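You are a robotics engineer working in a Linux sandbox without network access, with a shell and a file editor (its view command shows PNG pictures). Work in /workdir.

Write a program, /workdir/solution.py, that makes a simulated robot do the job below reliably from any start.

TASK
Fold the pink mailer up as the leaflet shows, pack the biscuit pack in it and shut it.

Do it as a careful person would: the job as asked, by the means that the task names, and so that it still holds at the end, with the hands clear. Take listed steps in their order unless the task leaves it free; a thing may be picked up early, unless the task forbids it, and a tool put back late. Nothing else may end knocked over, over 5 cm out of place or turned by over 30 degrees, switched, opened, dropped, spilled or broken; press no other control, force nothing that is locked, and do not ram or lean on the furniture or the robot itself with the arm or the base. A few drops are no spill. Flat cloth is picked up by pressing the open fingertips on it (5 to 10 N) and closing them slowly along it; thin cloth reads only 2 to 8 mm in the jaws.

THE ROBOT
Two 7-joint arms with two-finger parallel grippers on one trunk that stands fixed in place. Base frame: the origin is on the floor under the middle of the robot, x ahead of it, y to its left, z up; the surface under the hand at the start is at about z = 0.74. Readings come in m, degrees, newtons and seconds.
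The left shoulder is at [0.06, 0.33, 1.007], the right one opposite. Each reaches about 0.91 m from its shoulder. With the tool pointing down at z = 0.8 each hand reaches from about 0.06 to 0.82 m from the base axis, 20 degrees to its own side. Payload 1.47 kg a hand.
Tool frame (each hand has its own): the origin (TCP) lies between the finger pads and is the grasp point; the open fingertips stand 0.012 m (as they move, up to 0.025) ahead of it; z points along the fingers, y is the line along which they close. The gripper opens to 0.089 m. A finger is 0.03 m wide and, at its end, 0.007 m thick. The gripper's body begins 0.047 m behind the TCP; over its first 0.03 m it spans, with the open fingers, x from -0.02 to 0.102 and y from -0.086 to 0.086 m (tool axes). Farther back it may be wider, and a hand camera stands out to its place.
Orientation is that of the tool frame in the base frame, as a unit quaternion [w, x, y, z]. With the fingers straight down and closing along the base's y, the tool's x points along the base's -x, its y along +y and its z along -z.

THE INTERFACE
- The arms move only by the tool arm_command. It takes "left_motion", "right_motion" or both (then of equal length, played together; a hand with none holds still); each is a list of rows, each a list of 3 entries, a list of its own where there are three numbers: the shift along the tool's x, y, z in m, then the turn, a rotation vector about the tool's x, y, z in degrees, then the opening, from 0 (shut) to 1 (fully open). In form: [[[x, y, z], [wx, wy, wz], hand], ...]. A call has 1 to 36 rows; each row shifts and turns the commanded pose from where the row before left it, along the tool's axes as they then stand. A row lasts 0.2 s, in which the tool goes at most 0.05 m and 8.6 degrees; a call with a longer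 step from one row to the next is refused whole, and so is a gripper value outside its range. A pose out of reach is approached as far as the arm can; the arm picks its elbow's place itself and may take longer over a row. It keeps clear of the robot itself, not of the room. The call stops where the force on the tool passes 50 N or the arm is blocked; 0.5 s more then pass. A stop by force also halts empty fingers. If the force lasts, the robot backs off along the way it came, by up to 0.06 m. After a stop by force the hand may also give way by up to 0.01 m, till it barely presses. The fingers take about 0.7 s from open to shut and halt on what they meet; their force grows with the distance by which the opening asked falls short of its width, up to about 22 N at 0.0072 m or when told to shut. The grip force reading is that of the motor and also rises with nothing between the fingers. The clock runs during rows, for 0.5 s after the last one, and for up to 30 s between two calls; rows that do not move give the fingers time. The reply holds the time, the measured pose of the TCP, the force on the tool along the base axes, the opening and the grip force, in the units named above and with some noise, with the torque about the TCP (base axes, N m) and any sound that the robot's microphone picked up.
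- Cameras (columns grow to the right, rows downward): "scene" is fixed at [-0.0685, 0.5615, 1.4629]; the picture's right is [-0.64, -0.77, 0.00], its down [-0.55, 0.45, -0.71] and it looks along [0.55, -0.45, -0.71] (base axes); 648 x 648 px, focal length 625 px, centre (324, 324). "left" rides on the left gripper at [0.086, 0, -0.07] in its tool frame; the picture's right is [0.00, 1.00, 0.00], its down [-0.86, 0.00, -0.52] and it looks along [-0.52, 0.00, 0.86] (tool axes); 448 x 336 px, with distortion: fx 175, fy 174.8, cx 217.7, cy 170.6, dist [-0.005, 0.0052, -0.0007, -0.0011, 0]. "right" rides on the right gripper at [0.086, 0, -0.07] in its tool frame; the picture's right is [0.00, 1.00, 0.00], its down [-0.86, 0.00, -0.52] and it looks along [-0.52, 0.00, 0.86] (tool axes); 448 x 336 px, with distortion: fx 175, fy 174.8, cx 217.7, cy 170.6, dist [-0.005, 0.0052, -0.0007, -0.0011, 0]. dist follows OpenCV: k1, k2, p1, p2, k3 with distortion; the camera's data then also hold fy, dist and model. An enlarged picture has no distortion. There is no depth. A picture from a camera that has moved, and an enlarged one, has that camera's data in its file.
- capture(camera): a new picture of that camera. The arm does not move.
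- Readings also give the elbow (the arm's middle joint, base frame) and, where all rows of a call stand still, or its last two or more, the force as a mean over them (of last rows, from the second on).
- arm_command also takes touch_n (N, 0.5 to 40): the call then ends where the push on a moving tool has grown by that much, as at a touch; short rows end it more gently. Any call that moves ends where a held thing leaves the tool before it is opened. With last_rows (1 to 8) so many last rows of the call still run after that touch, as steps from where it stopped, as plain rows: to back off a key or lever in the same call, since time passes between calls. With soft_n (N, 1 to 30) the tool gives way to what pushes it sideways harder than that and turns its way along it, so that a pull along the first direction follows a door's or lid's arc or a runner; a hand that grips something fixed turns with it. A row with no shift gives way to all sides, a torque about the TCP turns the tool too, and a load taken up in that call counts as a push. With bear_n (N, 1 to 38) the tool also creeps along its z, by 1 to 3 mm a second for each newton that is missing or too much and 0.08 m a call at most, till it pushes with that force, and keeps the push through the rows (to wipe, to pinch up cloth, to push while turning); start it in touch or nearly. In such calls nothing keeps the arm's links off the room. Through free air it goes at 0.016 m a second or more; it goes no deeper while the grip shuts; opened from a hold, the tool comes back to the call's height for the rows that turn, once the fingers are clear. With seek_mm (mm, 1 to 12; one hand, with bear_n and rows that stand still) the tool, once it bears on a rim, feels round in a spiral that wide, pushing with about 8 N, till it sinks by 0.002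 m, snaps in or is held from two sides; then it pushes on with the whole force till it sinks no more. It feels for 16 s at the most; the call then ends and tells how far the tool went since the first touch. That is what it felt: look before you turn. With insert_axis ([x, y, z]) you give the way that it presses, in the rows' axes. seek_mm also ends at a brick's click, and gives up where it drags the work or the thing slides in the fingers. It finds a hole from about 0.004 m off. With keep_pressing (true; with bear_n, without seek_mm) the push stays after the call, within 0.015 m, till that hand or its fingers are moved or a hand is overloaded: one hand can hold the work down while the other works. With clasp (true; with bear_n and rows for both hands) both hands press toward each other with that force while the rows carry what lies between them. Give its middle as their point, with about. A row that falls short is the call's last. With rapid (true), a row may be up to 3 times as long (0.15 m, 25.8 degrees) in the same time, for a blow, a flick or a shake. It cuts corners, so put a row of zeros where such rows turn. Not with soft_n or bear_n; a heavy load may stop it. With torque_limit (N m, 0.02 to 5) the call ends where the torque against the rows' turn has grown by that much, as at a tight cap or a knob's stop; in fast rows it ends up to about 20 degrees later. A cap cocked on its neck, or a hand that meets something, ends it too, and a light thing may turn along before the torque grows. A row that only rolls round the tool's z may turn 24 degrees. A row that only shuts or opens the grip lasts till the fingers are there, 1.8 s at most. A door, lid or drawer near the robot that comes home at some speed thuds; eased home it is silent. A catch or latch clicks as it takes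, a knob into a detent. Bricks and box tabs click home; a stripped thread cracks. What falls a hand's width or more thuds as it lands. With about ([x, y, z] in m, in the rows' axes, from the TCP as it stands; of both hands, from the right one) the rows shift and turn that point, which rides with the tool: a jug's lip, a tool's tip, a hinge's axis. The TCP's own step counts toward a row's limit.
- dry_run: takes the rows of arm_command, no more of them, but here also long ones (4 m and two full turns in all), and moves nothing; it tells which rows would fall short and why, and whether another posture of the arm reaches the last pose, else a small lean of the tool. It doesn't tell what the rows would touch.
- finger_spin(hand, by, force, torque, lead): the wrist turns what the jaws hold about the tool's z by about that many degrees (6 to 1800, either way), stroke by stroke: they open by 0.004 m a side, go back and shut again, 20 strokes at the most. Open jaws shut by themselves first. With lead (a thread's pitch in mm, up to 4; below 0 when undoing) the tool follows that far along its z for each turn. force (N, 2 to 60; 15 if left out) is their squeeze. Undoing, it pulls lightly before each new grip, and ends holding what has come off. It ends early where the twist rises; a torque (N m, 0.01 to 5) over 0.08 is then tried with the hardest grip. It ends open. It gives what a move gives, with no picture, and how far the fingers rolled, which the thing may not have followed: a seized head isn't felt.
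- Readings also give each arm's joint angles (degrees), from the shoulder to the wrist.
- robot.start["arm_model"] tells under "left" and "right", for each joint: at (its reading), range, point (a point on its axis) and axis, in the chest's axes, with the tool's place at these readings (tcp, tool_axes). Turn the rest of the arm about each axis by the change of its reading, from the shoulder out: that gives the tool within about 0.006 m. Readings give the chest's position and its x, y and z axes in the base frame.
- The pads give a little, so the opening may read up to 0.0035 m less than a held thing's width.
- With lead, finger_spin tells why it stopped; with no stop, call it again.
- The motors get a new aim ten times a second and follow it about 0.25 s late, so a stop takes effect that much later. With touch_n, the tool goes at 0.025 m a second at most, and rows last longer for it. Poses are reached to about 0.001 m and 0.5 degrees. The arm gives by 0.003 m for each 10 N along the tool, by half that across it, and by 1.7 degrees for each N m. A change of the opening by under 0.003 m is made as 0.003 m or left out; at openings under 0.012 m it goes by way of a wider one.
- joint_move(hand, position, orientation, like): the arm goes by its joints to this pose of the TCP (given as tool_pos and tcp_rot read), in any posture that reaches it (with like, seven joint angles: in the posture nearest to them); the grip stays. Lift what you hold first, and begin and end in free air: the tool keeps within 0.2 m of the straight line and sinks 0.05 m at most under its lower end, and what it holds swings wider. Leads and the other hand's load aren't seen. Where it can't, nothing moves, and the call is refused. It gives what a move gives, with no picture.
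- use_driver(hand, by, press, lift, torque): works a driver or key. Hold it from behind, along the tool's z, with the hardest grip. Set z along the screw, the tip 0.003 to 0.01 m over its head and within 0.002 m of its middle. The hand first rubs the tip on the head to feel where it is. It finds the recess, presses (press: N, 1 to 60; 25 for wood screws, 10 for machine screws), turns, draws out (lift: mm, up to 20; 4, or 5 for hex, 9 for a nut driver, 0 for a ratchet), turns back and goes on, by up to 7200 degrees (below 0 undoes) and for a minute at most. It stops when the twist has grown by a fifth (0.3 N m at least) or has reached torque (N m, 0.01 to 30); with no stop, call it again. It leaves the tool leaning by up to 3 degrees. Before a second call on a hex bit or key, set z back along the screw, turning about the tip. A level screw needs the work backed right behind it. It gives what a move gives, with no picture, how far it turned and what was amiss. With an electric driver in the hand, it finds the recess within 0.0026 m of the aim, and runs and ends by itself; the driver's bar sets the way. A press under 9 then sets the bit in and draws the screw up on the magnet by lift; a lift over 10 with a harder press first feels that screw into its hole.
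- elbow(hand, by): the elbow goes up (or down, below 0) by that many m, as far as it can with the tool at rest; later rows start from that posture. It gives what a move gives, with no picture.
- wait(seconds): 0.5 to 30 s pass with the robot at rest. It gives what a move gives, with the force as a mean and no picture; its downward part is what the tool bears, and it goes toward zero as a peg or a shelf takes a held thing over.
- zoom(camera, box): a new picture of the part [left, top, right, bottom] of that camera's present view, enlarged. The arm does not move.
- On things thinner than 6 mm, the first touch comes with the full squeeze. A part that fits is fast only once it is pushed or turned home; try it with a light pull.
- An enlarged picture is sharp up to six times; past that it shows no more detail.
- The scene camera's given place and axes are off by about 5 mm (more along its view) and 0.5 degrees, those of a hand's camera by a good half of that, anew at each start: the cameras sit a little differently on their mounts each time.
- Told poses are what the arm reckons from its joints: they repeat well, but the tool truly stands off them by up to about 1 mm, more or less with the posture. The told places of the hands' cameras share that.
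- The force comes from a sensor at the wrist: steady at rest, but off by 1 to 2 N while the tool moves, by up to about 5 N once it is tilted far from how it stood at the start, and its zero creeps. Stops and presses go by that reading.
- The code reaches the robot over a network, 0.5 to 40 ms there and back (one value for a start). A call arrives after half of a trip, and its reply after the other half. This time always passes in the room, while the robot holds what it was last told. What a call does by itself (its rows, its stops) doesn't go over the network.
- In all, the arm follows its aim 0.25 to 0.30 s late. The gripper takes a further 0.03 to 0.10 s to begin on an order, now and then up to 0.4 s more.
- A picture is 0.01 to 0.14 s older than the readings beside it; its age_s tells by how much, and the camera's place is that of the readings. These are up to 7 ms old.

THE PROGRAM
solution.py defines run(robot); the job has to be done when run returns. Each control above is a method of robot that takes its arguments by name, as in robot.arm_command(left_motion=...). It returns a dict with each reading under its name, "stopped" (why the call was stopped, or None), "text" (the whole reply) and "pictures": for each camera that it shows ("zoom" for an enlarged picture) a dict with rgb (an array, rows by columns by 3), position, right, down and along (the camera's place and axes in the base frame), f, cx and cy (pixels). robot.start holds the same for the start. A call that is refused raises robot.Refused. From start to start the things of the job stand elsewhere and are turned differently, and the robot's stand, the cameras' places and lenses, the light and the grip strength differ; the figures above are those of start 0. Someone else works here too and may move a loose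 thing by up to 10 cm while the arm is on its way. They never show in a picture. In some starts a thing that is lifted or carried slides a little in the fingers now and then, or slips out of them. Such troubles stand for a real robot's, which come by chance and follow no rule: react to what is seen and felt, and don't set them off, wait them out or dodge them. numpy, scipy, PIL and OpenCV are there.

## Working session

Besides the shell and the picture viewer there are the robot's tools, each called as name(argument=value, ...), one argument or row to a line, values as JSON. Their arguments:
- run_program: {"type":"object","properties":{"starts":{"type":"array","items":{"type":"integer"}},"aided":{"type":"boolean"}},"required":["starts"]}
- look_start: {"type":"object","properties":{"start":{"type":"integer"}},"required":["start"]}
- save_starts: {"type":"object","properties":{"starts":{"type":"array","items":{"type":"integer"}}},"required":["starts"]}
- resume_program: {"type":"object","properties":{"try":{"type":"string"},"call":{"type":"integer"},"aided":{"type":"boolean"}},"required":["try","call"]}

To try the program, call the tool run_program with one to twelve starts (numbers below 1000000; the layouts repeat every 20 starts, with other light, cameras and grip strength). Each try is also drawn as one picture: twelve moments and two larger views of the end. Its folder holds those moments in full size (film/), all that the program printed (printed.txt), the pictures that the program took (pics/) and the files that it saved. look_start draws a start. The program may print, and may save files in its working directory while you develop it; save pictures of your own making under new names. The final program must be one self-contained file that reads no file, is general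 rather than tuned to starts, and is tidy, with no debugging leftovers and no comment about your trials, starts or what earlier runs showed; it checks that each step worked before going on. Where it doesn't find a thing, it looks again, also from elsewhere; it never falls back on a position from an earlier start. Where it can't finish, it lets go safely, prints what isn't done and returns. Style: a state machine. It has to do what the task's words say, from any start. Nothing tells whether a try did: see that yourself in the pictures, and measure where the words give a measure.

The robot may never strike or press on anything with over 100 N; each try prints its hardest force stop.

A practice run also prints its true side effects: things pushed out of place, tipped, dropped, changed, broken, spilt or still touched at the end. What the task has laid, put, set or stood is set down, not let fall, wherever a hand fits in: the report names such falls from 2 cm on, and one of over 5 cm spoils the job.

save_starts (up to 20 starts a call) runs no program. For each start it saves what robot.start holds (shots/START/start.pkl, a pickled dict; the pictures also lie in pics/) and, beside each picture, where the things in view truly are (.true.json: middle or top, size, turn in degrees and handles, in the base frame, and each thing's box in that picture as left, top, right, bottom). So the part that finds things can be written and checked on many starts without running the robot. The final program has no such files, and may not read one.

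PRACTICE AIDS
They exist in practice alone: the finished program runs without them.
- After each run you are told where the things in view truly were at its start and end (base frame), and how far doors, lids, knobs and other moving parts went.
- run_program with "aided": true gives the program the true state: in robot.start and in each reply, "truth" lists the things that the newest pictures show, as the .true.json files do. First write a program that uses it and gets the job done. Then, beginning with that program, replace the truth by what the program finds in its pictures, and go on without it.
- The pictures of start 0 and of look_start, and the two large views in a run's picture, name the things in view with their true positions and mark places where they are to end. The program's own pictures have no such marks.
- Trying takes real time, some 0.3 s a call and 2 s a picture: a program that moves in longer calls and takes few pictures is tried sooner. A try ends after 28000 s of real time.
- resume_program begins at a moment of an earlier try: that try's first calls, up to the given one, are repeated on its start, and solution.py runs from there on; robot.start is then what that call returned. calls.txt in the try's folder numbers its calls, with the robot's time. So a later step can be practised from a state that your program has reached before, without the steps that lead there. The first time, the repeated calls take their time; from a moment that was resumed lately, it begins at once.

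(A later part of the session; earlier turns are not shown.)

```bash
cd /workdir && cat src/p4.py
```

```text
# ---------------------------------------------------------------- the job

WORK_PLACE = (410, 210, -27)
GIVE = np.array([0.9, 0.9, 0.45])
PACK_WIDTH = 50
TRIES = 5


class Job:
    """The state machine. A state does one step, checks it and returns the state to go on with."""

    def __init__(self, robot):
        self.robot = robot
        self.arms = Arms(robot)
        self.eyes = Eyes(robot, self.arms)
        self.mailer = None
        self.level = None
        self.holding = {}
        self.tries = Counter()

    def run(self, state=('survey',)):
        lost = False
        while state:
            self.tries[state] += 1
            if self.tries[state] > TRIES:
                print('Not done: gave up at the step "%s"; the steps after it are left too.'
                      % ' '.join(state).replace('_', ' '))
                break
            try:
                if lost and self.mailer:
                    self.find_again()
                lost = False
                state = getattr(self, state[0])(*state[1:])
            except (Setback, self.robot.Refused) as trouble:
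                print('Setback in "%s": %s' % (' '.join(state).replace('_', ' '), trouble))
                self.back_off()
                lost = True
        else:
            print('The mailer is folded, packed and shut.')
        self.back_off()

    # ---- places, holds and looks

    def park(self, hand):
        point, camera = {'left': ((400, 470, 1000), 140), 'right': ((400, -150, 1020), 130)}[hand]
        self.arms.swing(hand, Step(np.array(point, float), tool_axes(camera), 0))

    def back_off(self):
        """Open, draw both hands back along their fingers and take them well clear."""
        arms = self.arms
        for hand in sorted(SIDE, key=lambda hand: hand in self.holding):
            try:
                if hand in self.holding:
                    self.let_go(hand)
                point, axes, opening, _ = arms.goal[hand]
                if point[2] < TABLE + 230:
                    if 1.5 < arms.width(hand) and opening < 0.05:
                        arms.move(hand, Step(opening=min(1, (arms.width(hand) + 15) / SPAN), rows=3))
                    point = point - axes[:, 2] * 60
                    arms.move(hand, Step(point), Step(np.r_[point[:2], max(point[2], TABLE + 240)]), speed=120)
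                self.park(hand)
            except (Setback, self.robot.Refused) as trouble:
                print(f'The {hand} hand could not get clear: {trouble}')

    def let_go(self, hand):
        if hand in self.holding:
            _, way_out = self.holding.pop(hand)
            self.arms.move(hand, *way_out, speed=80)

    def press_down(self, hand, u, v, axes, force):
        """Pin the flat card to the table with the shut fingers, without shoving it sideways."""
        m, arms = self.mailer, self.arms
        if self.holding.get(hand, [None])[0] == (u, v):
            return
        above = m.tip((u, v, 50), axes)
        away = above._replace(point=above.point - 90 * axes[:, 2])
        if hand in self.holding:
            arms.move(hand, *self.holding.pop(hand)[1][:2], speed=80)
        else:
            arms.swing(hand, away, above)
        clear = m.tip((u, v, CARD + 2 + 14 * abs(axes[2, 0]) + 5 * abs(axes[2, 1])), axes)
        arms.move(hand, above, clear, STILL)
        self.holding[hand] = (u, v), [Step(clear.point + Z, rows=3), above, away]
        zero = arms.force(hand)
        give = arms.give(hand)
        arms.move(hand, arms.shifted(hand, -2 * Z), arms.shifted(hand, -2 * Z - give * force, rows=3), STILL)
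        for _ in range(5):
            lack = force * Z - (arms.force(hand) - zero)
            if abs(lack[2]) < 0.12 * force and np.hypot(*lack[:2]) < 1.5:
                return
            change = -give * lack[2] - 0.5 * lack * [1, 1, 0]
            arms.move(hand, arms.shifted(hand, np.clip(change, -6, 6), rows=2), STILL)
        raise Setback('the card is not pinned down')

    def pinch(self, hand, name, point, axes, opening, width):
        """Take a standing wall between the fingers."""
        m, arms = self.mailer, self.arms
        if self.holding.get(hand, [None])[0] == name:
            return
        self.let_go(hand)
        grip = m.tip(point, axes, opening)
        above = grip._replace(point=grip.point - axes[:, 2] * 105)
        arms.swing(hand, above._replace(point=above.point + m.axes @ [-35, 70 * SIDE[hand], 50]), grip)
        arms.move(hand, above, grip, m.tip(point, axes, rows=4), STILL)
        self.holding[hand] = name, self.way_out(hand, opening)
        if abs(arms.width(hand) - width) > 0.6 * width:
            raise Setback(f'the {name} is not between the fingers')

    def way_out(self, hand, opening):
        point, axes, *_ = self.arms.goal[hand]
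        return [Step(point, axes, opening, 3), Step(point - axes[:, 2] * 50), Step(point - axes[:, 2] * 110)]

    def hold_front(self, hand):
        m = self.mailer
        if hand == 'left':
            self.let_go_of_front('right')
            self.pinch(hand, 'front wall', (-52.5, 50, 24), m.aim(90, 20, 90), 0.45, CARD)
            self.clear_away('right')
        else:
            self.pinch(hand, 'front wall', (-52.5, -72, 20), m.aim(90, 8, -90), 0.45, CARD)

    def let_go_of_front(self, hand):
        if self.holding.get(hand, [None])[0] == 'front wall':
            self.clear_away(hand)

    def clear_away(self, hand):
        if hand in self.holding:
            self.let_go(hand)
            self.arms.swing(hand, self.lookout(hand))

    def lookout(self, hand):
        m = self.mailer
        return m.tip((10, 160 * SIDE[hand], 215), m.aim(160 if hand == 'left' else 180))

    def look(self, hands, *creases):
        self.eyes.measure(self.mailer, hands, creases)
        return self.mailer.angles

    def inspect(self, hand, *creases):
        """Look at the mailer from above the hand's own side of it."""
        step = self.lookout(hand)
        if np.linalg.norm(self.arms.goal[hand].point - step.point) > 10:
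            self.arms.swing(hand, step)
        return self.look([hand], *creases)

    def find_again(self):
        pass

    # ---- lifting an edge that lies flat

    def engage(self, edge, axes, force):
        """Set the front finger's pad on the table and against the blank's front edge."""
        m, arms = self.mailer, self.arms

        def at(depth, height, rows=1):
            return m.tip((edge[0] + depth, edge[1], height), axes, 0.5, 180, rows=rows)

        if self.level is None:
            arms.move('right', at(12, 40), at(12, CARD + 3), STILL)
            zero = arms.force('right')
            for height in np.arange(-0.5, -5, -1):
                arms.move('right', at(12, CARD + height), STILL)
                felt = (arms.force('right') - zero)[2]
                if felt > 1.2:
                    break
            self.level = height + 0.5 * felt - 0.2
        depth, height = 0.8 * force, self.level
        arms.move('right', at(-5, 20 if arms.point('right')[2] > TABLE + 60 else 8), at(-5, height + 1.5), STILL)
        zero = arms.force('right')
        arms.move('right', at(-2, height + 0.3), at(0, height), at(depth, height, 3), STILL)
        for _ in range(4):
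            felt = -(arms.force('right') - zero) @ m.axes[:, 0]
            if felt > 0.88 * force:
                return depth, height
            depth += min(3, 0.8 * (force - felt))
            arms.move('right', at(depth, height), STILL)
        raise Setback('the finger finds no hold on the front edge')

    def lift_edge(self, hinge, v, push, pull, top, speed):
        """Swing the front edge up about a crease by friction alone, and ease it down again."""
        m, arms = self.mailer, self.arms
        axes, length = m.aim(90, 5, 180), hinge + 105.2
        arms.swing('right', m.tip((-113, v, 120), axes, 0.5, 180))
        self.look(SIDE, 'front', 'back')
        depth, height = self.engage((-105.2, v), axes, push + (hinge > 0))

        def at(angle, share=1.0, pull=pull):
            c, s = cos_sin(angle)
            along, across = np.array([-c, 0, s]), np.array([s, 0, c])
            load = pull * min(1, angle / 14) * across - push * along
            give = [share * depth / push, 0, GIVE[2]]
            return m.tip(np.array([hinge, v, height]) + length * along + load * give, axes, 0.5, 180)

        arms.move('right', *map(at, np.arange(3, top + 1, 3)), STILL, speed=speed)
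        arms.move('right', *(at(angle, 0.8, min(pull, 2)) for angle in range(top - 9, 19, -7)), speed=2 * speed)
        off = arms.goal['right'].point - 25 * m.axes[:, 0]
        arms.move('right', Step(off), m.tip((-113, v, 120), axes, 0.5, 180))

    # ---- states

    def survey(self):
        """Find the flat blank, and from several views of it how the cameras really sit."""
        arms = self.arms
        self.mailer = m = self.eyes.find_blank()
        views = []
        self.park('left')
        for hand, s in (('right', -1), ('left', 1)):
            for point, aim in (((90, 50 * s, 215), (130 - 20 * s, 0, 0)), ((40, 30 * s, 210), (10, 10, 190 - 50 * s))):
                arms.swing(hand, m.tip(point, m.aim(*aim)))
                views.append(self.eyes.view(hand, m))
            if hand == 'right':
                self.park(hand)
        self.eyes.calibrate(m, views)
        return ('crease_back',)

    def crease_back(self):
        """Turn the front of the blank up like a page, so that the lid end will stand off the table."""
        m = self.mailer
        self.press_down('left', 72, -58, m.aim(-35, 40, 55), 25)
        self.lift_edge(52.5, -66, 7 + self.tries[('crease_back',)], 1.6, 54, 60)
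        self.press_down('left', 16, -56, m.aim(-35, 40, 55), 28)
        return ('crease_front',) if self.look(SIDE, 'back')['back'] > 12 else ('crease_back',)

    def crease_front(self):
        """Lift the front wall far enough for a finger to get under it."""
        m = self.mailer
        self.press_down('left', 16, -56, m.aim(-35, 40, 55), 28)
        self.lift_edge(-52.5, -66, 12 + self.tries[('crease_front',)], 4.7, 45, 30)
        self.press_down('left', 20, 64, m.aim(-25, 38, 65), 28)
        return ('fold_front',) if self.look(SIDE, 'front', 'back')['front'] > 10 else ('crease_front',)

    def fold_front(self):
        """Fold the front wall well past upright and keep it there, so that it springs back to upright."""
        m, arms, v = self.mailer, self.arms, -66
        self.press_down('left', 20, 64, m.aim(-25, 38, 65), 28)
        axes = m.aim(90, 5, 180)

        def at(angle):
            point, normal = folded('front', (-105.2 + 13 * (angle >= 85), v, 0), {'front': angle})
            point = point - 13 * Z * (angle < 85) - 4 * GIVE * normal
            return m.tip(np.maximum(point, [-np.inf, -np.inf, 2]), axes, 0.5, 180)

        arms.swing('right', m.tip((-113, v, 120), axes, 0.5, 180))
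        arms.move('right', m.tip((-115, v, 60), axes, 0.5, 180), m.tip((-115, v, 3), axes, 0.5, 180))
        arms.move('right', *map(at, (15, 22, 30, 40, 50, 60, 75, 90, 105, 120, 135, 145, 155)), STILL, speed=60)
        arms.wait(8)
        arms.move('right', *map(at, (140, 120, 100, 80, 60)), speed=60)
        arms.move('right', m.tip((-80, v, 90), axes, 0.5, 180), m.tip((-100, v, 150), axes, 0.5, 180))
        m.angles.update({'front': 86, 'left front ear': -10, 'right front ear': -10})
        return ('fold_back',) if self.look(SIDE, 'front', 'back')['front'] > 78 else ('fold_front',)

    def fold_back(self):
        """Get under the raised lid end, push it over and fold the back wall well past upright."""
        m, arms, v = self.mailer, self.arms, -35
        self.press_down('right', -8, -124, m.aim(90, 45, -90), 28)
        self.let_go('left')

        def under_edge(angle, depth, lean):
            edge, _ = folded('back', (253, v, 0), {'back': angle})
            c, s = cos_sin(lean)
            return m.tip(edge + 13.5 * np.array([c, 0, -s]) - depth * np.array([s, 0, c]), m.aim(90, lean, 0))

        def on_face(angle, radius, lean):
            return m.touch('back', 52.5 + radius, v, m.aim(90, lean, 0), {'back': angle})

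        start = under_edge(12, 28, 8)
        behind = start.point + 8 * m.axes[:, 0]
        arms.move('left', m.tip((40, 80, 150), m.aim(90, 15, 0)), start._replace(point=behind + 140 * Z),
                  Step(behind), start)
        arms.move('left', *(under_edge(*row) for row in (
            (22, 26, 10), (32, 24, 14), (42, 21, 18), (52, 18, 20), (62, 15, 20))), *(on_face(*row) for row in (
                (72, 186, 22), (84, 184, 30), (96, 175, 38), (106, 130, 40), (114, 80, 40), (122, 42, 38),
                (134, 42, 32))), speed=120)
        arms.move('left', on_face(146, 42, 30), on_face(154, 42, 30), on_face(162, 42, 30), STILL, speed=30)
        arms.wait(8)
        arms.move('left', *(on_face(angle, 42, lean) for angle, lean in (
            (145, 30), (130, 34), (115, 38), (100, 42), (85, 45))), m.tip((110, v, 50), m.aim(90, 45, 0)), speed=60)
        arms.move('left', m.tip((150, v, 90), m.aim(90, 25, 0)), m.tip((150, 190, 200), m.aim(90, 10, 90)))
        arms.swing('left', m.tip((30, 190, 215), m.aim(130)))
        m.angles.update({'back': 86, 'left back ear': -15, 'right back ear': -15})
        return ('carry',) if self.look(['left'], 'front', 'back', 'lid')['back'] > 78 else ('fold_back',)

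    def carry(self):
        """Slide the mailer by its front wall to where both hands reach all round it."""
        m, arms = self.mailer, self.arms
        self.park('left')
        self.hold_front('right')
        x, y, heading = WORK_PLACE
        m.put(np.clip(x, m.origin[0] - 30, m.origin[0] + 100), y, heading)
        arms.move('right', m.tip((-52.5, -72, 20), m.aim(90, 8, -90)), STILL, speed=100, spin=15)
        self.holding['right'] = 'front wall', self.way_out('right', 0.45)
        m.angles['front'] = 90
        self.inspect('left', 'back', 'lid')
        arrived = np.hypot(m.origin[1] - y, 3 * (m.heading - heading)) < 20
        if not arrived:
            self.let_go('right')
        return ('fold_ear', 'left', 'back') if arrived else ('carry',)

    def fold_ear(self, hand, wall):
        """Sweep an ear nearly flat against its wall, from where it springs back to square."""
        m, arms, s = self.mailer, self.arms, SIDE[hand]
        self.hold_front(OTHER[hand])
        ear = f'{hand} {wall} ear'
        angles = dict(self.inspect(hand, wall, 'lid', ear))
        if wall == 'back':
            axes, u, top = m.aim(180, 48, 112 * s), 66.5, 167
        else:
            axes, u, top = m.aim(180, 30 * (s > 0), 90 * s), -65.5, 163

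        def at(angle):
            return m.touch(ear, u, s * (126 + 0.16 * max(0, 30 - angle)), axes, {**angles, ear: angle})

        start = at(-28)
        aside = start.point + m.axes @ [0, 45 * s * (wall == 'back'), 30]
        arms.swing(hand, start._replace(point=aside + m.axes @ [10, 30 * s, 150]), start)
        arms.move(hand, Step(aside), start)
        arms.move(hand, *map(at, (0, 25, 50, 75, 100, 120, 140, top)), STILL, speed=80)
        arms.wait(3 * self.tries['fold_ear', hand, wall])
        arms.move(hand, *map(at, (140, 110, 80, 60)), Step(at(60).point + m.axes @ [0, 40 * s, 70]), speed=100)
        m.angles[ear] = 92
        if self.inspect(hand, wall, 'lid', ear)[ear] < 84:
            return 'fold_ear', hand, wall
        if wall == 'back':
            return 'fold_ear', hand, 'front'
        return ('fold_ear', 'right', 'back') if hand == 'left' else ('square_back',)

    def square_back(self):
        """Bring the back wall upright, so that its ears lie low enough for the sides to roll over them."""
        m, arms = self.mailer, self.arms
        self.hold_front('left')
        if self.inspect('right', 'back', 'lid')['back'] < 85:
            axes = m.aim(180)
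            arms.move('right', *(m.tip(point, axes) for point in ((40, -130, 235), (140, -55, 235), (140, -55, 172))))
            arms.move('right', m.tip((56 - 6 * self.tries[('square_back',)], -55, 172), axes), STILL,
                      m.tip((100, -55, 172), axes), speed=80)
            arms.move('right', m.tip((100, -55, 235), axes), self.lookout('right'))
            if self.look(['right'], 'back', 'lid')['back'] < 82:
                return ('square_back',)
        return 'raise_side', 'right'

    def hold_for_side(self, hand):
        if hand == 'right':
            self.hold_front('left')
        else:
            self.pinch('right', 'right wall', (-27, -89.8, 24), self.mailer.aim(180), 0.4, 9.5)
            self.clear_away('left')

    def raise_side(self, hand):
        """Take a side up by its edge with the outer finger's pad; it curls as it rises."""
        m, arms, s, holder = self.mailer, self.arms, SIDE[hand], OTHER[hand]
        self.hold_for_side(hand)
        self.inspect(hand, 'back', 'lid')
        axes, held = m.aim(180, 7, 90 * s), arms.goal[holder]

        def at_edge(depth, height=1.5, rows=1):
            return m.tip((-27, s * (205.8 - depth), height), axes, 1, 90 * s, rows=rows)

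        def at(outer, top, inner, below, opening):
            over = outer + top + inner > 83
            point, _ = folded(f'{hand} inner', (-27, s * (205.8 - below * over), 0), side_angles(hand, outer, top, inner))
            return m.tip(point - Z * below * (not over) - s * depth * Y, axes, opening, 90 * s)

        arms.move(hand, at_edge(-12, 80))
        arms.move_both({hand: [at_edge(-8), STILL], holder: [Step(held.point + 7 * Z)]})
        zero = arms.force(hand)
        for depth in np.arange(-1, 8, 1.5):
            arms.move(hand, at_edge(depth, rows=2), STILL)
            felt = s * (arms.force(hand) - zero) @ m.axes[:, 1]
            if felt > 1.5:
                break
        depth += 0.55 * (4 - felt)
        path = [at(*row) for row in (
            (1, 3, 3, 4, 1), (3, 7, 7, 4, 1), (6, 12, 11, 4, 1), (12, 17, 14, 4, 1), (20, 21, 14, 5, 1),
            (30, 23, 14, 7, 0.8), (40, 24, 14, 10, 0.6), (52, 25, 14, 13, 0.4), (65, 26, 14, 14, 0.3),
            (78, 30, 14, 13, 0.25), (91, 38, 14, 12, 0.2), (91, 48, 14, 10, 0.17))]
        arms.move_both({hand: [at_edge(depth), path[0]._replace(rows=3), STILL], holder: [held._replace(rows=4)]})
        arms.move(hand, *path[1:], STILL, speed=60)
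        arms.move(hand, *path[10:6:-1], m.tip((-27, 175 * s, 85), axes, 0.3, 90 * s),
                  m.tip((-27, 175 * s, 125), axes, 0.3, 90 * s), speed=100)
        m.angles.update(side_angles(hand, 48, 22, 4))
        standing = self.inspect(hand, *side_angles(hand, 0, 0, 0))[f'{hand} outer'] > 35
        return 'roll_side' if standing else 'raise_side', hand

    def roll_side(self, hand):
        """Roll a side over the ears with the inner finger, then pinch it and push its tabs home."""
        m, arms, s = self.mailer, self.arms, SIDE[hand]
        self.hold_for_side(hand)
        axes = m.aim(180)

        def at(outer, top, inner, radius):
            point, normal = folded(f'{hand} inner', (-27, s * (153.1 + radius), 0), side_angles(hand, outer, top, inner))
            level = s * normal[1]
            point = point + normal * (max(3.25 * abs(level), 10.25 * level - 12 * normal[2]) - 1.5)
            gap = 62 if top + inner <= 95 else max(0, 91.45 - s * point[1])
            return m.tip(point, axes, gap / SPAN, -90 * s, 3.25)

        def on_wall(height, opening=0, rows=4):
            return m.tip((-27, 89.8 * s, height), axes, opening, rows=rows)

        arms.move(hand, *(m.tip((-27, 178 * s, height), axes, 0.7, -90 * s, 3.25) for height in (150, 68)))
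        arms.move(hand, *(at(*row) for row in (
            (62, 28, 5, 24), (78, 30, 5, 24), (92, 35, 10, 26), (92, 55, 15, 30), (92, 75, 15, 35), (92, 90, 15, 39),
            (91, 90, 35, 41), (91, 90, 50, 42))), speed=60)
        arms.move(hand, *(at(*row)._replace(rows=3) for row in ((91, 90, 62, 42), (91, 90, 72, 38), (91, 90, 81, 35))),
                  STILL, on_wall(24), STILL, speed=60)
        for _ in range(3):
            if arms.width(hand) > 10.5:
                arms.move(hand, Step(opening=0.22, rows=3), on_wall(15, 0.22, 2), on_wall(15), on_wall(21), STILL)
        arms.heard = ''
        arms.move(hand, arms.shifted(hand, -2 * Z - 10 * arms.give(hand), rows=3), STILL,
                  Step(opening=0.3, rows=5), on_wall(75, 0.3), m.tip((0, 90 * s, 75), axes, rows=3))
        arms.move(hand, m.tip((0, 90 * s, 59), axes), STILL, speed=60)
        for _ in range(4):
            clicked = 'click' in arms.heard
            arms.move(hand, arms.shifted(hand, -5 * arms.give(hand), rows=2), STILL)
            if clicked:
                break
        clicked = 'click' in arms.heard
        arms.move(hand, m.tip((0, 90 * s, 75), axes), m.tip((-10, 130 * s, 150), axes))
        m.angles.update(side_angles(hand, 90, 82, 98), back=89)
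        angles = self.inspect(hand, 'lid', *side_angles(hand, 0, 0, 0))
        if not clicked:
            return 'roll_side', hand
        return ('raise_side', 'left') if hand == 'right' else ('fold_wing', 'left')

    def fold_wing(self, hand):
        """Sweep a wing round with the front finger and squeeze it to the lid, which the rear finger backs."""
        m, arms, s = self.mailer, self.arms, SIDE[hand]
        self.hold_for_side(hand)
        wing, axes = f'{hand} wing', m.aim(-90 * s, 60, 90 * s)

        def at(angle, lid):
            point, normal = folded(wing, (153.6, 116 * s, 0), {'back': 90, 'lid': lid, wing: angle})
            point = point - 15 * m.axes.T @ axes[:, 0] + 3.25 * abs(normal[0]) * normal
            return m.tip(point, axes, (60 if angle < 100 else 51.25 - point[0]) / SPAN, 180, 3.25)

        path = [at(*row) for row in ((-12, 0), (15, 8), (35, 9), (55, 7), (75, 3), (95, 0), (115, 0), (132, 0),
                                     (148, 0), (165, 0))]
        arms.swing(hand, path[0]._replace(point=path[0].point + m.axes @ [-20, 80 * s, 60]))
        arms.move(hand, Step(path[0].point + m.axes @ [5, 40 * s, 0]), path[0])
        arms.move(hand, *path[1:], STILL, speed=60)
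        arms.wait(4 * self.tries['fold_wing', hand])
        arms.move(hand, *path[8:3:-1], Step(path[4].point + m.axes @ [0, 50 * s, 30]), speed=80)
        arms.move(hand, Step(path[4].point + m.axes @ [-20, 80 * s, 70], opening=0))
        m.angles[wing] = 93
        if self.inspect(hand, 'lid', wing)[wing] < 89:
            return 'fold_wing', hand
        return ('fold_wing', 'right') if hand == 'left' else ('fold_tuck',)

    def fold_tuck(self):
        """Pinch the tuck flap and crease it, laying the lid back so that the pack can go in."""
        m, arms = self.mailer, self.arms
        self.hold_front('left')
        angles = self.inspect('right', 'lid', 'tuck')

        def at(lid, tuck, opening=0, radius=18):
            point, _ = folded('tuck', (207.2 + radius, -25, CARD / 2), {'back': 90, 'lid': lid, 'tuck': tuck})
            return m.tip(point, m.axes @ turn(-Y, lid + tuck) @ tool_axes(90, 15, -90), opening)

        lid, tuck = angles['lid'], angles['tuck']
        arms.move('right', at(lid, tuck, 0.4, 85), at(lid, tuck, 0.4), at(lid, tuck)._replace(rows=4))
        arms.move('right', *(at(min(lid, back), max(tuck, bent)) for back, bent in (
            (-15, 18), (-30, 40), (-42, 62), (-50, 82), (-54, 100))), STILL, speed=60)
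        arms.wait(3)
        arms.move('right', at(-40, 78), at(-24, 55), at(-24, 55, 0.4)._replace(rows=3), at(-24, 55, 0.4, 85), speed=80)
        m.angles.update(lid=-24, tuck=55)
        angles = self.inspect('right', 'lid', 'tuck')
        return ('pack',) if angles['lid'] < -13 and angles['tuck'] > 22 else ('fold_tuck',)

    def pack(self):
        """Take the pack across its width and set it down in the box."""
        m, arms = self.mailer, self.arms
        self.let_go('left')
        arms.swing('left', m.tip((-10, 270, 220), m.aim(150)))
        self.park('right')
        centre, along = self.eyes.find_pack()
        camera = (along + 10) % 180 - 10
        axes = tool_axes(camera)

        def over(height, opening, rows=1):
            return Step(np.r_[centre[:2], TABLE + height + finger_reach(0.56)], axes, opening, rows)

        arms.swing('right', over(110, 0.95))
        self.eyes.view('right')
        arms.move('right', over(40, 0.95), over(8, 0.95), over(8, 0, 4), STILL)
        arms.move('right', over(30, 0), STILL, speed=100)
        self.look(['left'], 'lid', 'tuck')

        def at(u, v, height, opening=0, rows=1):
            return m.tip((u, v, height), m.aim(90), 0.56)._replace(opening=opening, rows=rows)

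        arms.move('right', at(-30, -260, 40), at(-30, -190, 85), at(-30, -60, 85), at(-22, 0, 85), STILL, speed=150)
        self.eyes.view('right')
        arms.move('right', at(-8, 0, 70), at(-4, 0, 50), at(-4, 0, 10), STILL, speed=80)
        arms.move('right', at(-4, 0, 10, 0.68, 4), STILL, at(-4, 0, 55, 0.68), at(-30, 0, 90, 0.68),
                  at(-40, -150, 150, 0.68))
        self.inspect('right', 'lid', 'tuck')
        return ('shut',)

    def shut(self):
        """Turn the lid down with the rear finger while the front one steers the tuck flap into the box."""
        m, arms = self.mailer, self.arms
        self.inspect('left', 'lid', 'tuck')
        angles = self.inspect('right', 'lid', 'tuck')
        start = angles['lid'], angles['tuck']

        def at(lid, tuck, press=1.0):
            point, normal = folded('tuck', (207.2 + 28, 0, 0), {'back': 90, 'lid': lid, 'tuck': tuck})
            lean = np.clip((lid - 10) / 3, -10, 12)
            gap = 29 / cos_sin(lid - lean)[0] - 2
            behind = 6.5 * np.clip((100 - lid - tuck) / 20, 0, 1)
            return m.tip(point - 4 * press * GIVE * normal, m.aim(90, lean, 180), gap / SPAN, 180, behind)

        def on_lid(lid, lean, opening):
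            point, _ = folded('lid', (105.6 + 54, 0, 0), {'back': 90, 'lid': lid})
            return m.tip(point - 3 * Z, m.aim(90, lean, 180), opening, 0)

        rows = [np.maximum(start, row) for row in ((-18, 64), (-8, 72), (5, 80), (20, 89), (30, 96), (40, 102),
                                                   (50, 109), (58, 114), (65, 115), (70, 111))]
        touch = at(*start, -0.5)
        arms.swing('left', touch._replace(point=touch.point + m.axes @ [0, 60, 70]))
        arms.move('left', Step(touch.point + m.axes @ [8, 0, 30]), touch)
        arms.move('left', *(at(*row, 0.6) for row in rows if row[0] <= 20), STILL, speed=50)
        stop = m.touch('back', 82.5, 0, m.aim(0, 35, -30), {'back': 90})
        away = Step(stop.point + m.axes @ [40, -20, 30]), Step(stop.point + m.axes @ [60, -100, 50])
        arms.move('right', arms.shifted('right', m.axes @ [0, -90, 0]))
        arms.swing('right', stop._replace(point=stop.point + m.axes @ [60, -200, 130]), stop)
        arms.move('right', *away[::-1], Step(stop.point + m.axes @ [15, 0, 0]))
        arms.move('right', Step(stop.point - 3 * m.axes[:, 0]), speed=50)
        arms.move('left', *(at(*row) for row in rows if row[0] > 20), on_lid(72, 8, 0.8)._replace(rows=3),
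                  on_lid(82, 5, 0.8), on_lid(93, 5, 0.8), STILL, speed=50)
        arms.move('right', *away)
        arms.move('left', arms.shifted('left', 60 * Z), self.lookout('left'))
        m.angles.update(lid=90, tuck=90)
        return self.after_shutting()

    def press_lid(self):
        """Press home a lid whose flap is already in the box."""
        m, arms = self.mailer, self.arms
        axes = m.aim(160)
        arms.move('left', m.tip((-20, 0, 215), axes), m.tip((-20, 0, 110), axes))
        arms.move('left', m.tip((-20, 0, 52), axes), STILL, speed=50)
        arms.wait(5)
        arms.move('left', m.tip((-20, 0, 110), axes), self.lookout('left'))
        return self.after_shutting()

    def after_shutting(self):
        self.arms.wait(2)
        self.mailer.angles.update(lid=90, tuck=90)
        self.inspect('right', 'lid', 'tuck')
        lid = self.look(SIDE, 'lid', 'tuck')['lid']
        return None if lid > 87 else ('press_lid',) if lid > 66 else ('shut',)


def run(robot):
    Job(robot).run()
```

```bash
cd /workdir && cat pv.py && ls runs | tail -30 && ls runs/051_start33 && cat runs/051_start33/log.txt | grep -v "^ *[0-9]" | head -120
```

```text
"""pv.py cols width run/vNNN.pkl ... -> v/a.png (with the true model drawn if -t)"""
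import sys,pickle,numpy as np,cv2
a=sys.argv[1:]; cols,w=int(a[0]),int(a[1]); ims=[]
for f in a[2:]:
    d=pickle.load(open(f,'rb')); im=d['pic']['rgb'][:,:,::-1].copy()
    im=cv2.resize(im,(w,w*3//4),interpolation=cv2.INTER_AREA); cv2.putText(im,f.split('/')[-1][:-4]+' '+d['cam'][0]+' '+' '.join(d['state']),(4,16),0,.5,(0,255,255),1); ims.append(im)
while len(ims)%cols: ims.append(ims[0]*0)
cv2.imwrite('v/a.png',np.vstack([np.hstack(ims[i:i+cols]) for i in range(0,len(ims),cols)]))
030_start19
031_start19
032_start19
033_start19
034_start19
035_start19
036_start19
037_start19
038_start19
039_start19
040_start19
041_start19
042_start19
043_start19
044_start0
044_start6
045_start0
045_start8
046_start0
047_start0
048_start1
048_start8
049_start1
050_start1
051_start26
051_start33
051_start39
051_start44
051_start52
051_start67
calls.txt
film
film.png
log.txt
pics
printed.txt
s012.pkl
s035.pkl
s051.pkl
s059.pkl
s074.pkl
s082.pkl
s090.pkl
s098.pkl
s112.pkl
s120.pkl
s125.pkl
s137.pkl
s147.pkl
s164.pkl
s175.pkl
s184.pkl
s199.pkl
s207.pkl
s226.pkl
solution.py
v005.pkl
v007.pkl
v010.pkl
v012.pkl
v020.pkl
v021.pkl
v034.pkl
v035.pkl
v037.pkl
v038.pkl
v050.pkl
v051.pkl
v058.pkl
v059.pkl
v074.pkl
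v082.pkl
v083.pkl
v090.pkl
v091.pkl
v098.pkl
v105.pkl
v112.pkl
v113.pkl
v120.pkl
v121.pkl
v125.pkl
v126.pkl
v137.pkl
v147.pkl
v154.pkl
v164.pkl
v175.pkl
v184.pkl
v199.pkl
v200.pkl
v207.pkl
v212.pkl
v213.pkl
v216.pkl
v219.pkl
v221.pkl
v226.pkl
v228.pkl
v229.pkl
v243.pkl
v244.pkl
v245.pkl
== survey call 0 t=0
 jm l [-22 -21  0 132  0 69 118] [1 0 -1 0 0 0 0]
 jm r [54 27  0 79  0 74 -93] [1 0 -1 0 0 0 0]
 jm r [59 16 0 98 0 56 52] [2 0 -2 0 0 0 0]
 jm r [ 28 -18  0 127  0  72 -102] [0 0 0 0 0 0 0]
 jm l [11 -19  0 134  0 65 118] [-2 0 1 0 1 0 -1]
 jm l [13 -37  0 151  6 58 17] [-1 0 1 0 0 0 0]
== crease_back call 12 t=25
 jm l [ 0 13  0 120 32 76 -53] [1 0 -1 0 0 0 0]
 jm r [72 12  0 116 -6 50 -11] [-2 0 2 0 0 0 0]
 look 21 332 212 -3 t0 
 look 35 332 212 -3 t0 B=19
== crease_front call 35 t=59
 jm r [72 12  0 116 -6 50 -11] [-4 0 4 0 -1 0 1]
 look 38 332 212 -3 t0 
 look 51 332 212 -3 t0 F=19
== fold_front call 51 t=80
 jm r [72 12  0 116 -6 50 -11] [-3 0 4 0 -1 0 1]
 look 59 334 212 -2 t0 F=85 LFE=-10 RFE=-10
== fold_back call 59 t=100
 jm r [22 11 -1 145 -92 -40 34] [0 0 0 0 0 0 0]
 jm l [-13 -30  0 143  0 67 115] [-1 0 1 0 1 0 -1]
 look 74 334 212 -2 t0 B=89 LBE=-19 RBE=-19
== carry call 74 t=144
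 jm l [-22 -21  0 132  0 69 118] [0 0 0 0 0 0 0]
 jm r [64 -11  0 136  4 48 -27] [-3 0 3 0 1 0 -1]
 jm l [-2 -7  0 123  0 64 131] [-2 0 1 0 0 0 0]
 look 82 409 209 -27 t0 B=86 F=90
== fold_ear left back call 82 t=161
 look 83 409 209 -27 t0 
 jm l [-22 27  1 92 42 88 120] [0 0 0 0 0 0 0]
 jm l [-2 -8  0 123  0 64 131] [-3 0 3 0 1 0 0]
 look 90 409 209 -27 t0 B=79 LBE=94
== fold_ear left front call 90 t=177
 look 91 409 209 -27 t0 
 jm l [-22 -3  0 122 19 84 125] [9 0 -8 0 0 0 1]
 jm l [-2 -8  0 123  0 64 131] [1 0 -1 0 0 0 0]
 look 98 409 209 -27 t0 LFE=93
== fold_ear right back call 98 t=191
 jm r [54  2  0 112  0 65 -99] [0 0 0 0 0 0 0]
 jm l [-19 -9  0 132 14 73 38] [2 0 -2 0 0 0 0]
 look 105 409 210 -27 t0 
 jm r [ 46 -15  2 163  17 -16 -123] [-6  0  3  0 -10  0  9]
 jm r [54  3  0 112  0 65 -99] [1 0 -1 0 0 0 0]
 look 112 409 209 -27 t0 RBE=94
== fold_ear right front call 112 t=223
 look 113 409 209 -27 t0 
 jm r [64  4  0 114  0 62 -88] [-5 0 5 0 0 0 0]
 jm r [54  2  0 112  0 65 -99] [0 0 0 0 0 0 0]
 look 120 409 209 -27 t0 RFE=93
== square_back call 120 t=239
 look 121 409 209 -27 t0 
 look 125 409 209 -27 t0 B=88
== raise_side right call 125 t=246
 look 126 409 209 -27 t0 
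 jm r [54  2  0 112  0 65 -99] [-3 0 3 0 0 0 0]
 look 137 409 209 -27 t1 RI=2 RO=45 RT=23
== roll_side right call 137 t=265
 jm r [54  2  0 112  0 65 -99] [-6 0 6 0 0 0 0]
 look 147 409 209 -27 t0 RBE=89 RFE=90 RI=99 RO=90 RT=80
== raise_side left call 147 t=287
 jm r [62  3  0 117  0 60 -91] [-11  0 11  0 -1  0  1]
 jm l [-2 -8  0 123  0 64 131] [-1 0 1 0 0 0 0]
 look 154 409 209 -27 t0 
 jm l [-2 -8  0 123  0 64 131] [0 0 0 0 0 0 0]
 look 164 410 209 -27 t0 LI=3 LO=45 LT=22
== roll_side left call 164 t=320
 jm l [-2 -7  0 123  0 64 131] [1 0 0 0 0 0 0]
 look 175 409 209 -27 t0 LBE=89 LFE=90 LI=98 LO=90 LT=81
== fold_wing left call 175 t=344
 jm l [-26  51  7  65  34 110 -138] [-2 0 3 0 -2 -1 1]
 jm l [-2 -8  0 123  0 64 131] [-3 0 3 0 1 0 -1]
 look 184 410 208 -27 t0 B=90 LW=94
== fold_wing right call 184 t=370
 jm l [-19 -9  0 131 14 73 38] [0 0 -1 0 0 0 0]
 jm r [54  2  0 112  0 65 -99] [-2 0 2 0 0 0 0]
 jm r [20 10  0 162 -46 -54  7] [-3 0 4 0 1 0 -1]
 jm r [54  2  0 112  0 65 -99] [10  0 -10  0  1  0  0]
 look 199 411 209 -27 t0 RW=94
== fold_tuck call 199 t=406
 look 200 411 209 -27 t0 
 jm r [54  3  0 112  0 65 -99] [7 0 -7 0 0 0 0]
 look 207 410 209 -27 t0 L=-25 T=55
== pack call 207 t=425
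 jm l [-15  1  0 113  0 66 108] [-3 0 3 0 0 0 0]
 jm r [ 28 -18  0 127  0  72 -102] [0 0 0 0 0 0 0]
 pack [0.444, -0.201, 0.75] 76.0
 jm r [19 -4  0 139  0 46 -57] [0 0 0 0 0 0 0]
 look 219 410 209 -27 t0 
 jm r [54  3  0 112  0 65 -99] [-12  0 12  0  0  0  0]
 look 226 411 207 -25 t0 B=89
== shut call 226 t=457
 jm l [-2 -8  0 124  0 64 133] [-1 0 1 0 0 0 0]
 look 228 411 207 -25 t0 
 look 229 411 207 -25 t0 
 jm l [15 11 0 96 -2 83 80] [-2 0 2 0 0 0 0]
 jm r [22 11  0 115 37 68 29] [1 0 -1 0 0 0 0]
 jm r [ 53  3  0 112  0  65 -102] [-6 0 6 0 0 0 0]
 look 243 407 209 -25 t0 B=91 L=91 T=88
 look 245 407 209 -25 t0 
The mailer is folded, packed and shut.
 jm l [-22 -21  0 132  0 69 118] [0 0 0 0 0 0 0]
 jm r [ 28 -18  0 127  0  72 -102] [0 0 0 0 0 0 0]
end t=494 407 209 -25 t0 
```

```bash
cd /workdir && R=runs/051_start33; python pv.py 4 480 $(ls $R/v*.pkl | head -16)
```

```text
(no output)
```

View /workdir/v/a.png

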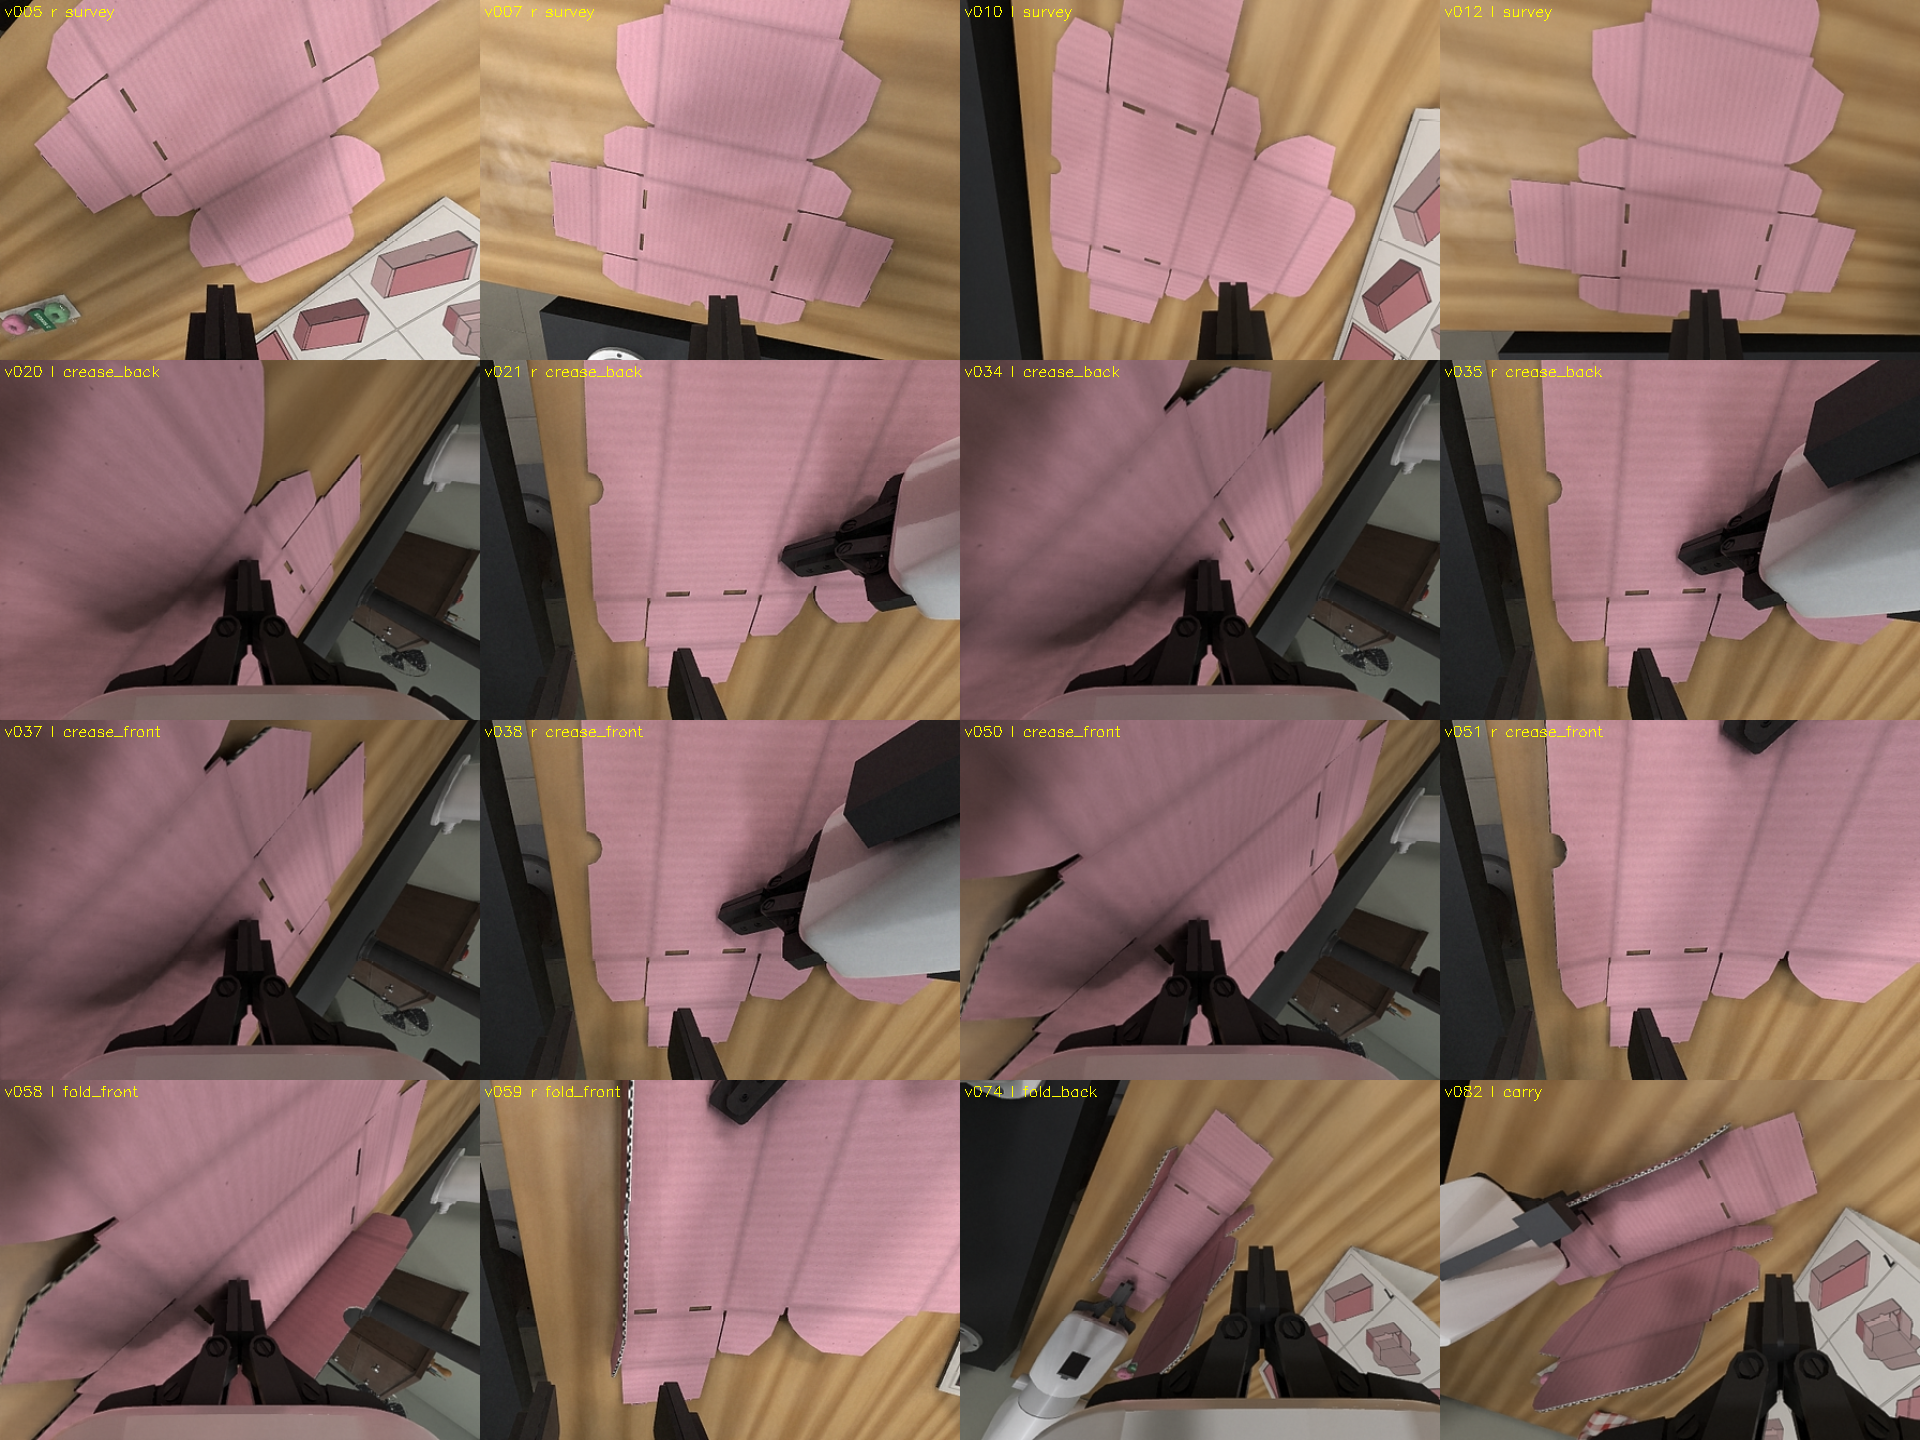

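```bash
cd /workdir && R=runs/051_start33; python pv.py 4 480 $(ls $R/v*.pkl | tail -n +17 | head -16); cp v/a.png v/b.png; python pv.py 4 480 $(ls $R/v*.pkl | tail -n +33)
```

```text
(no output)
```

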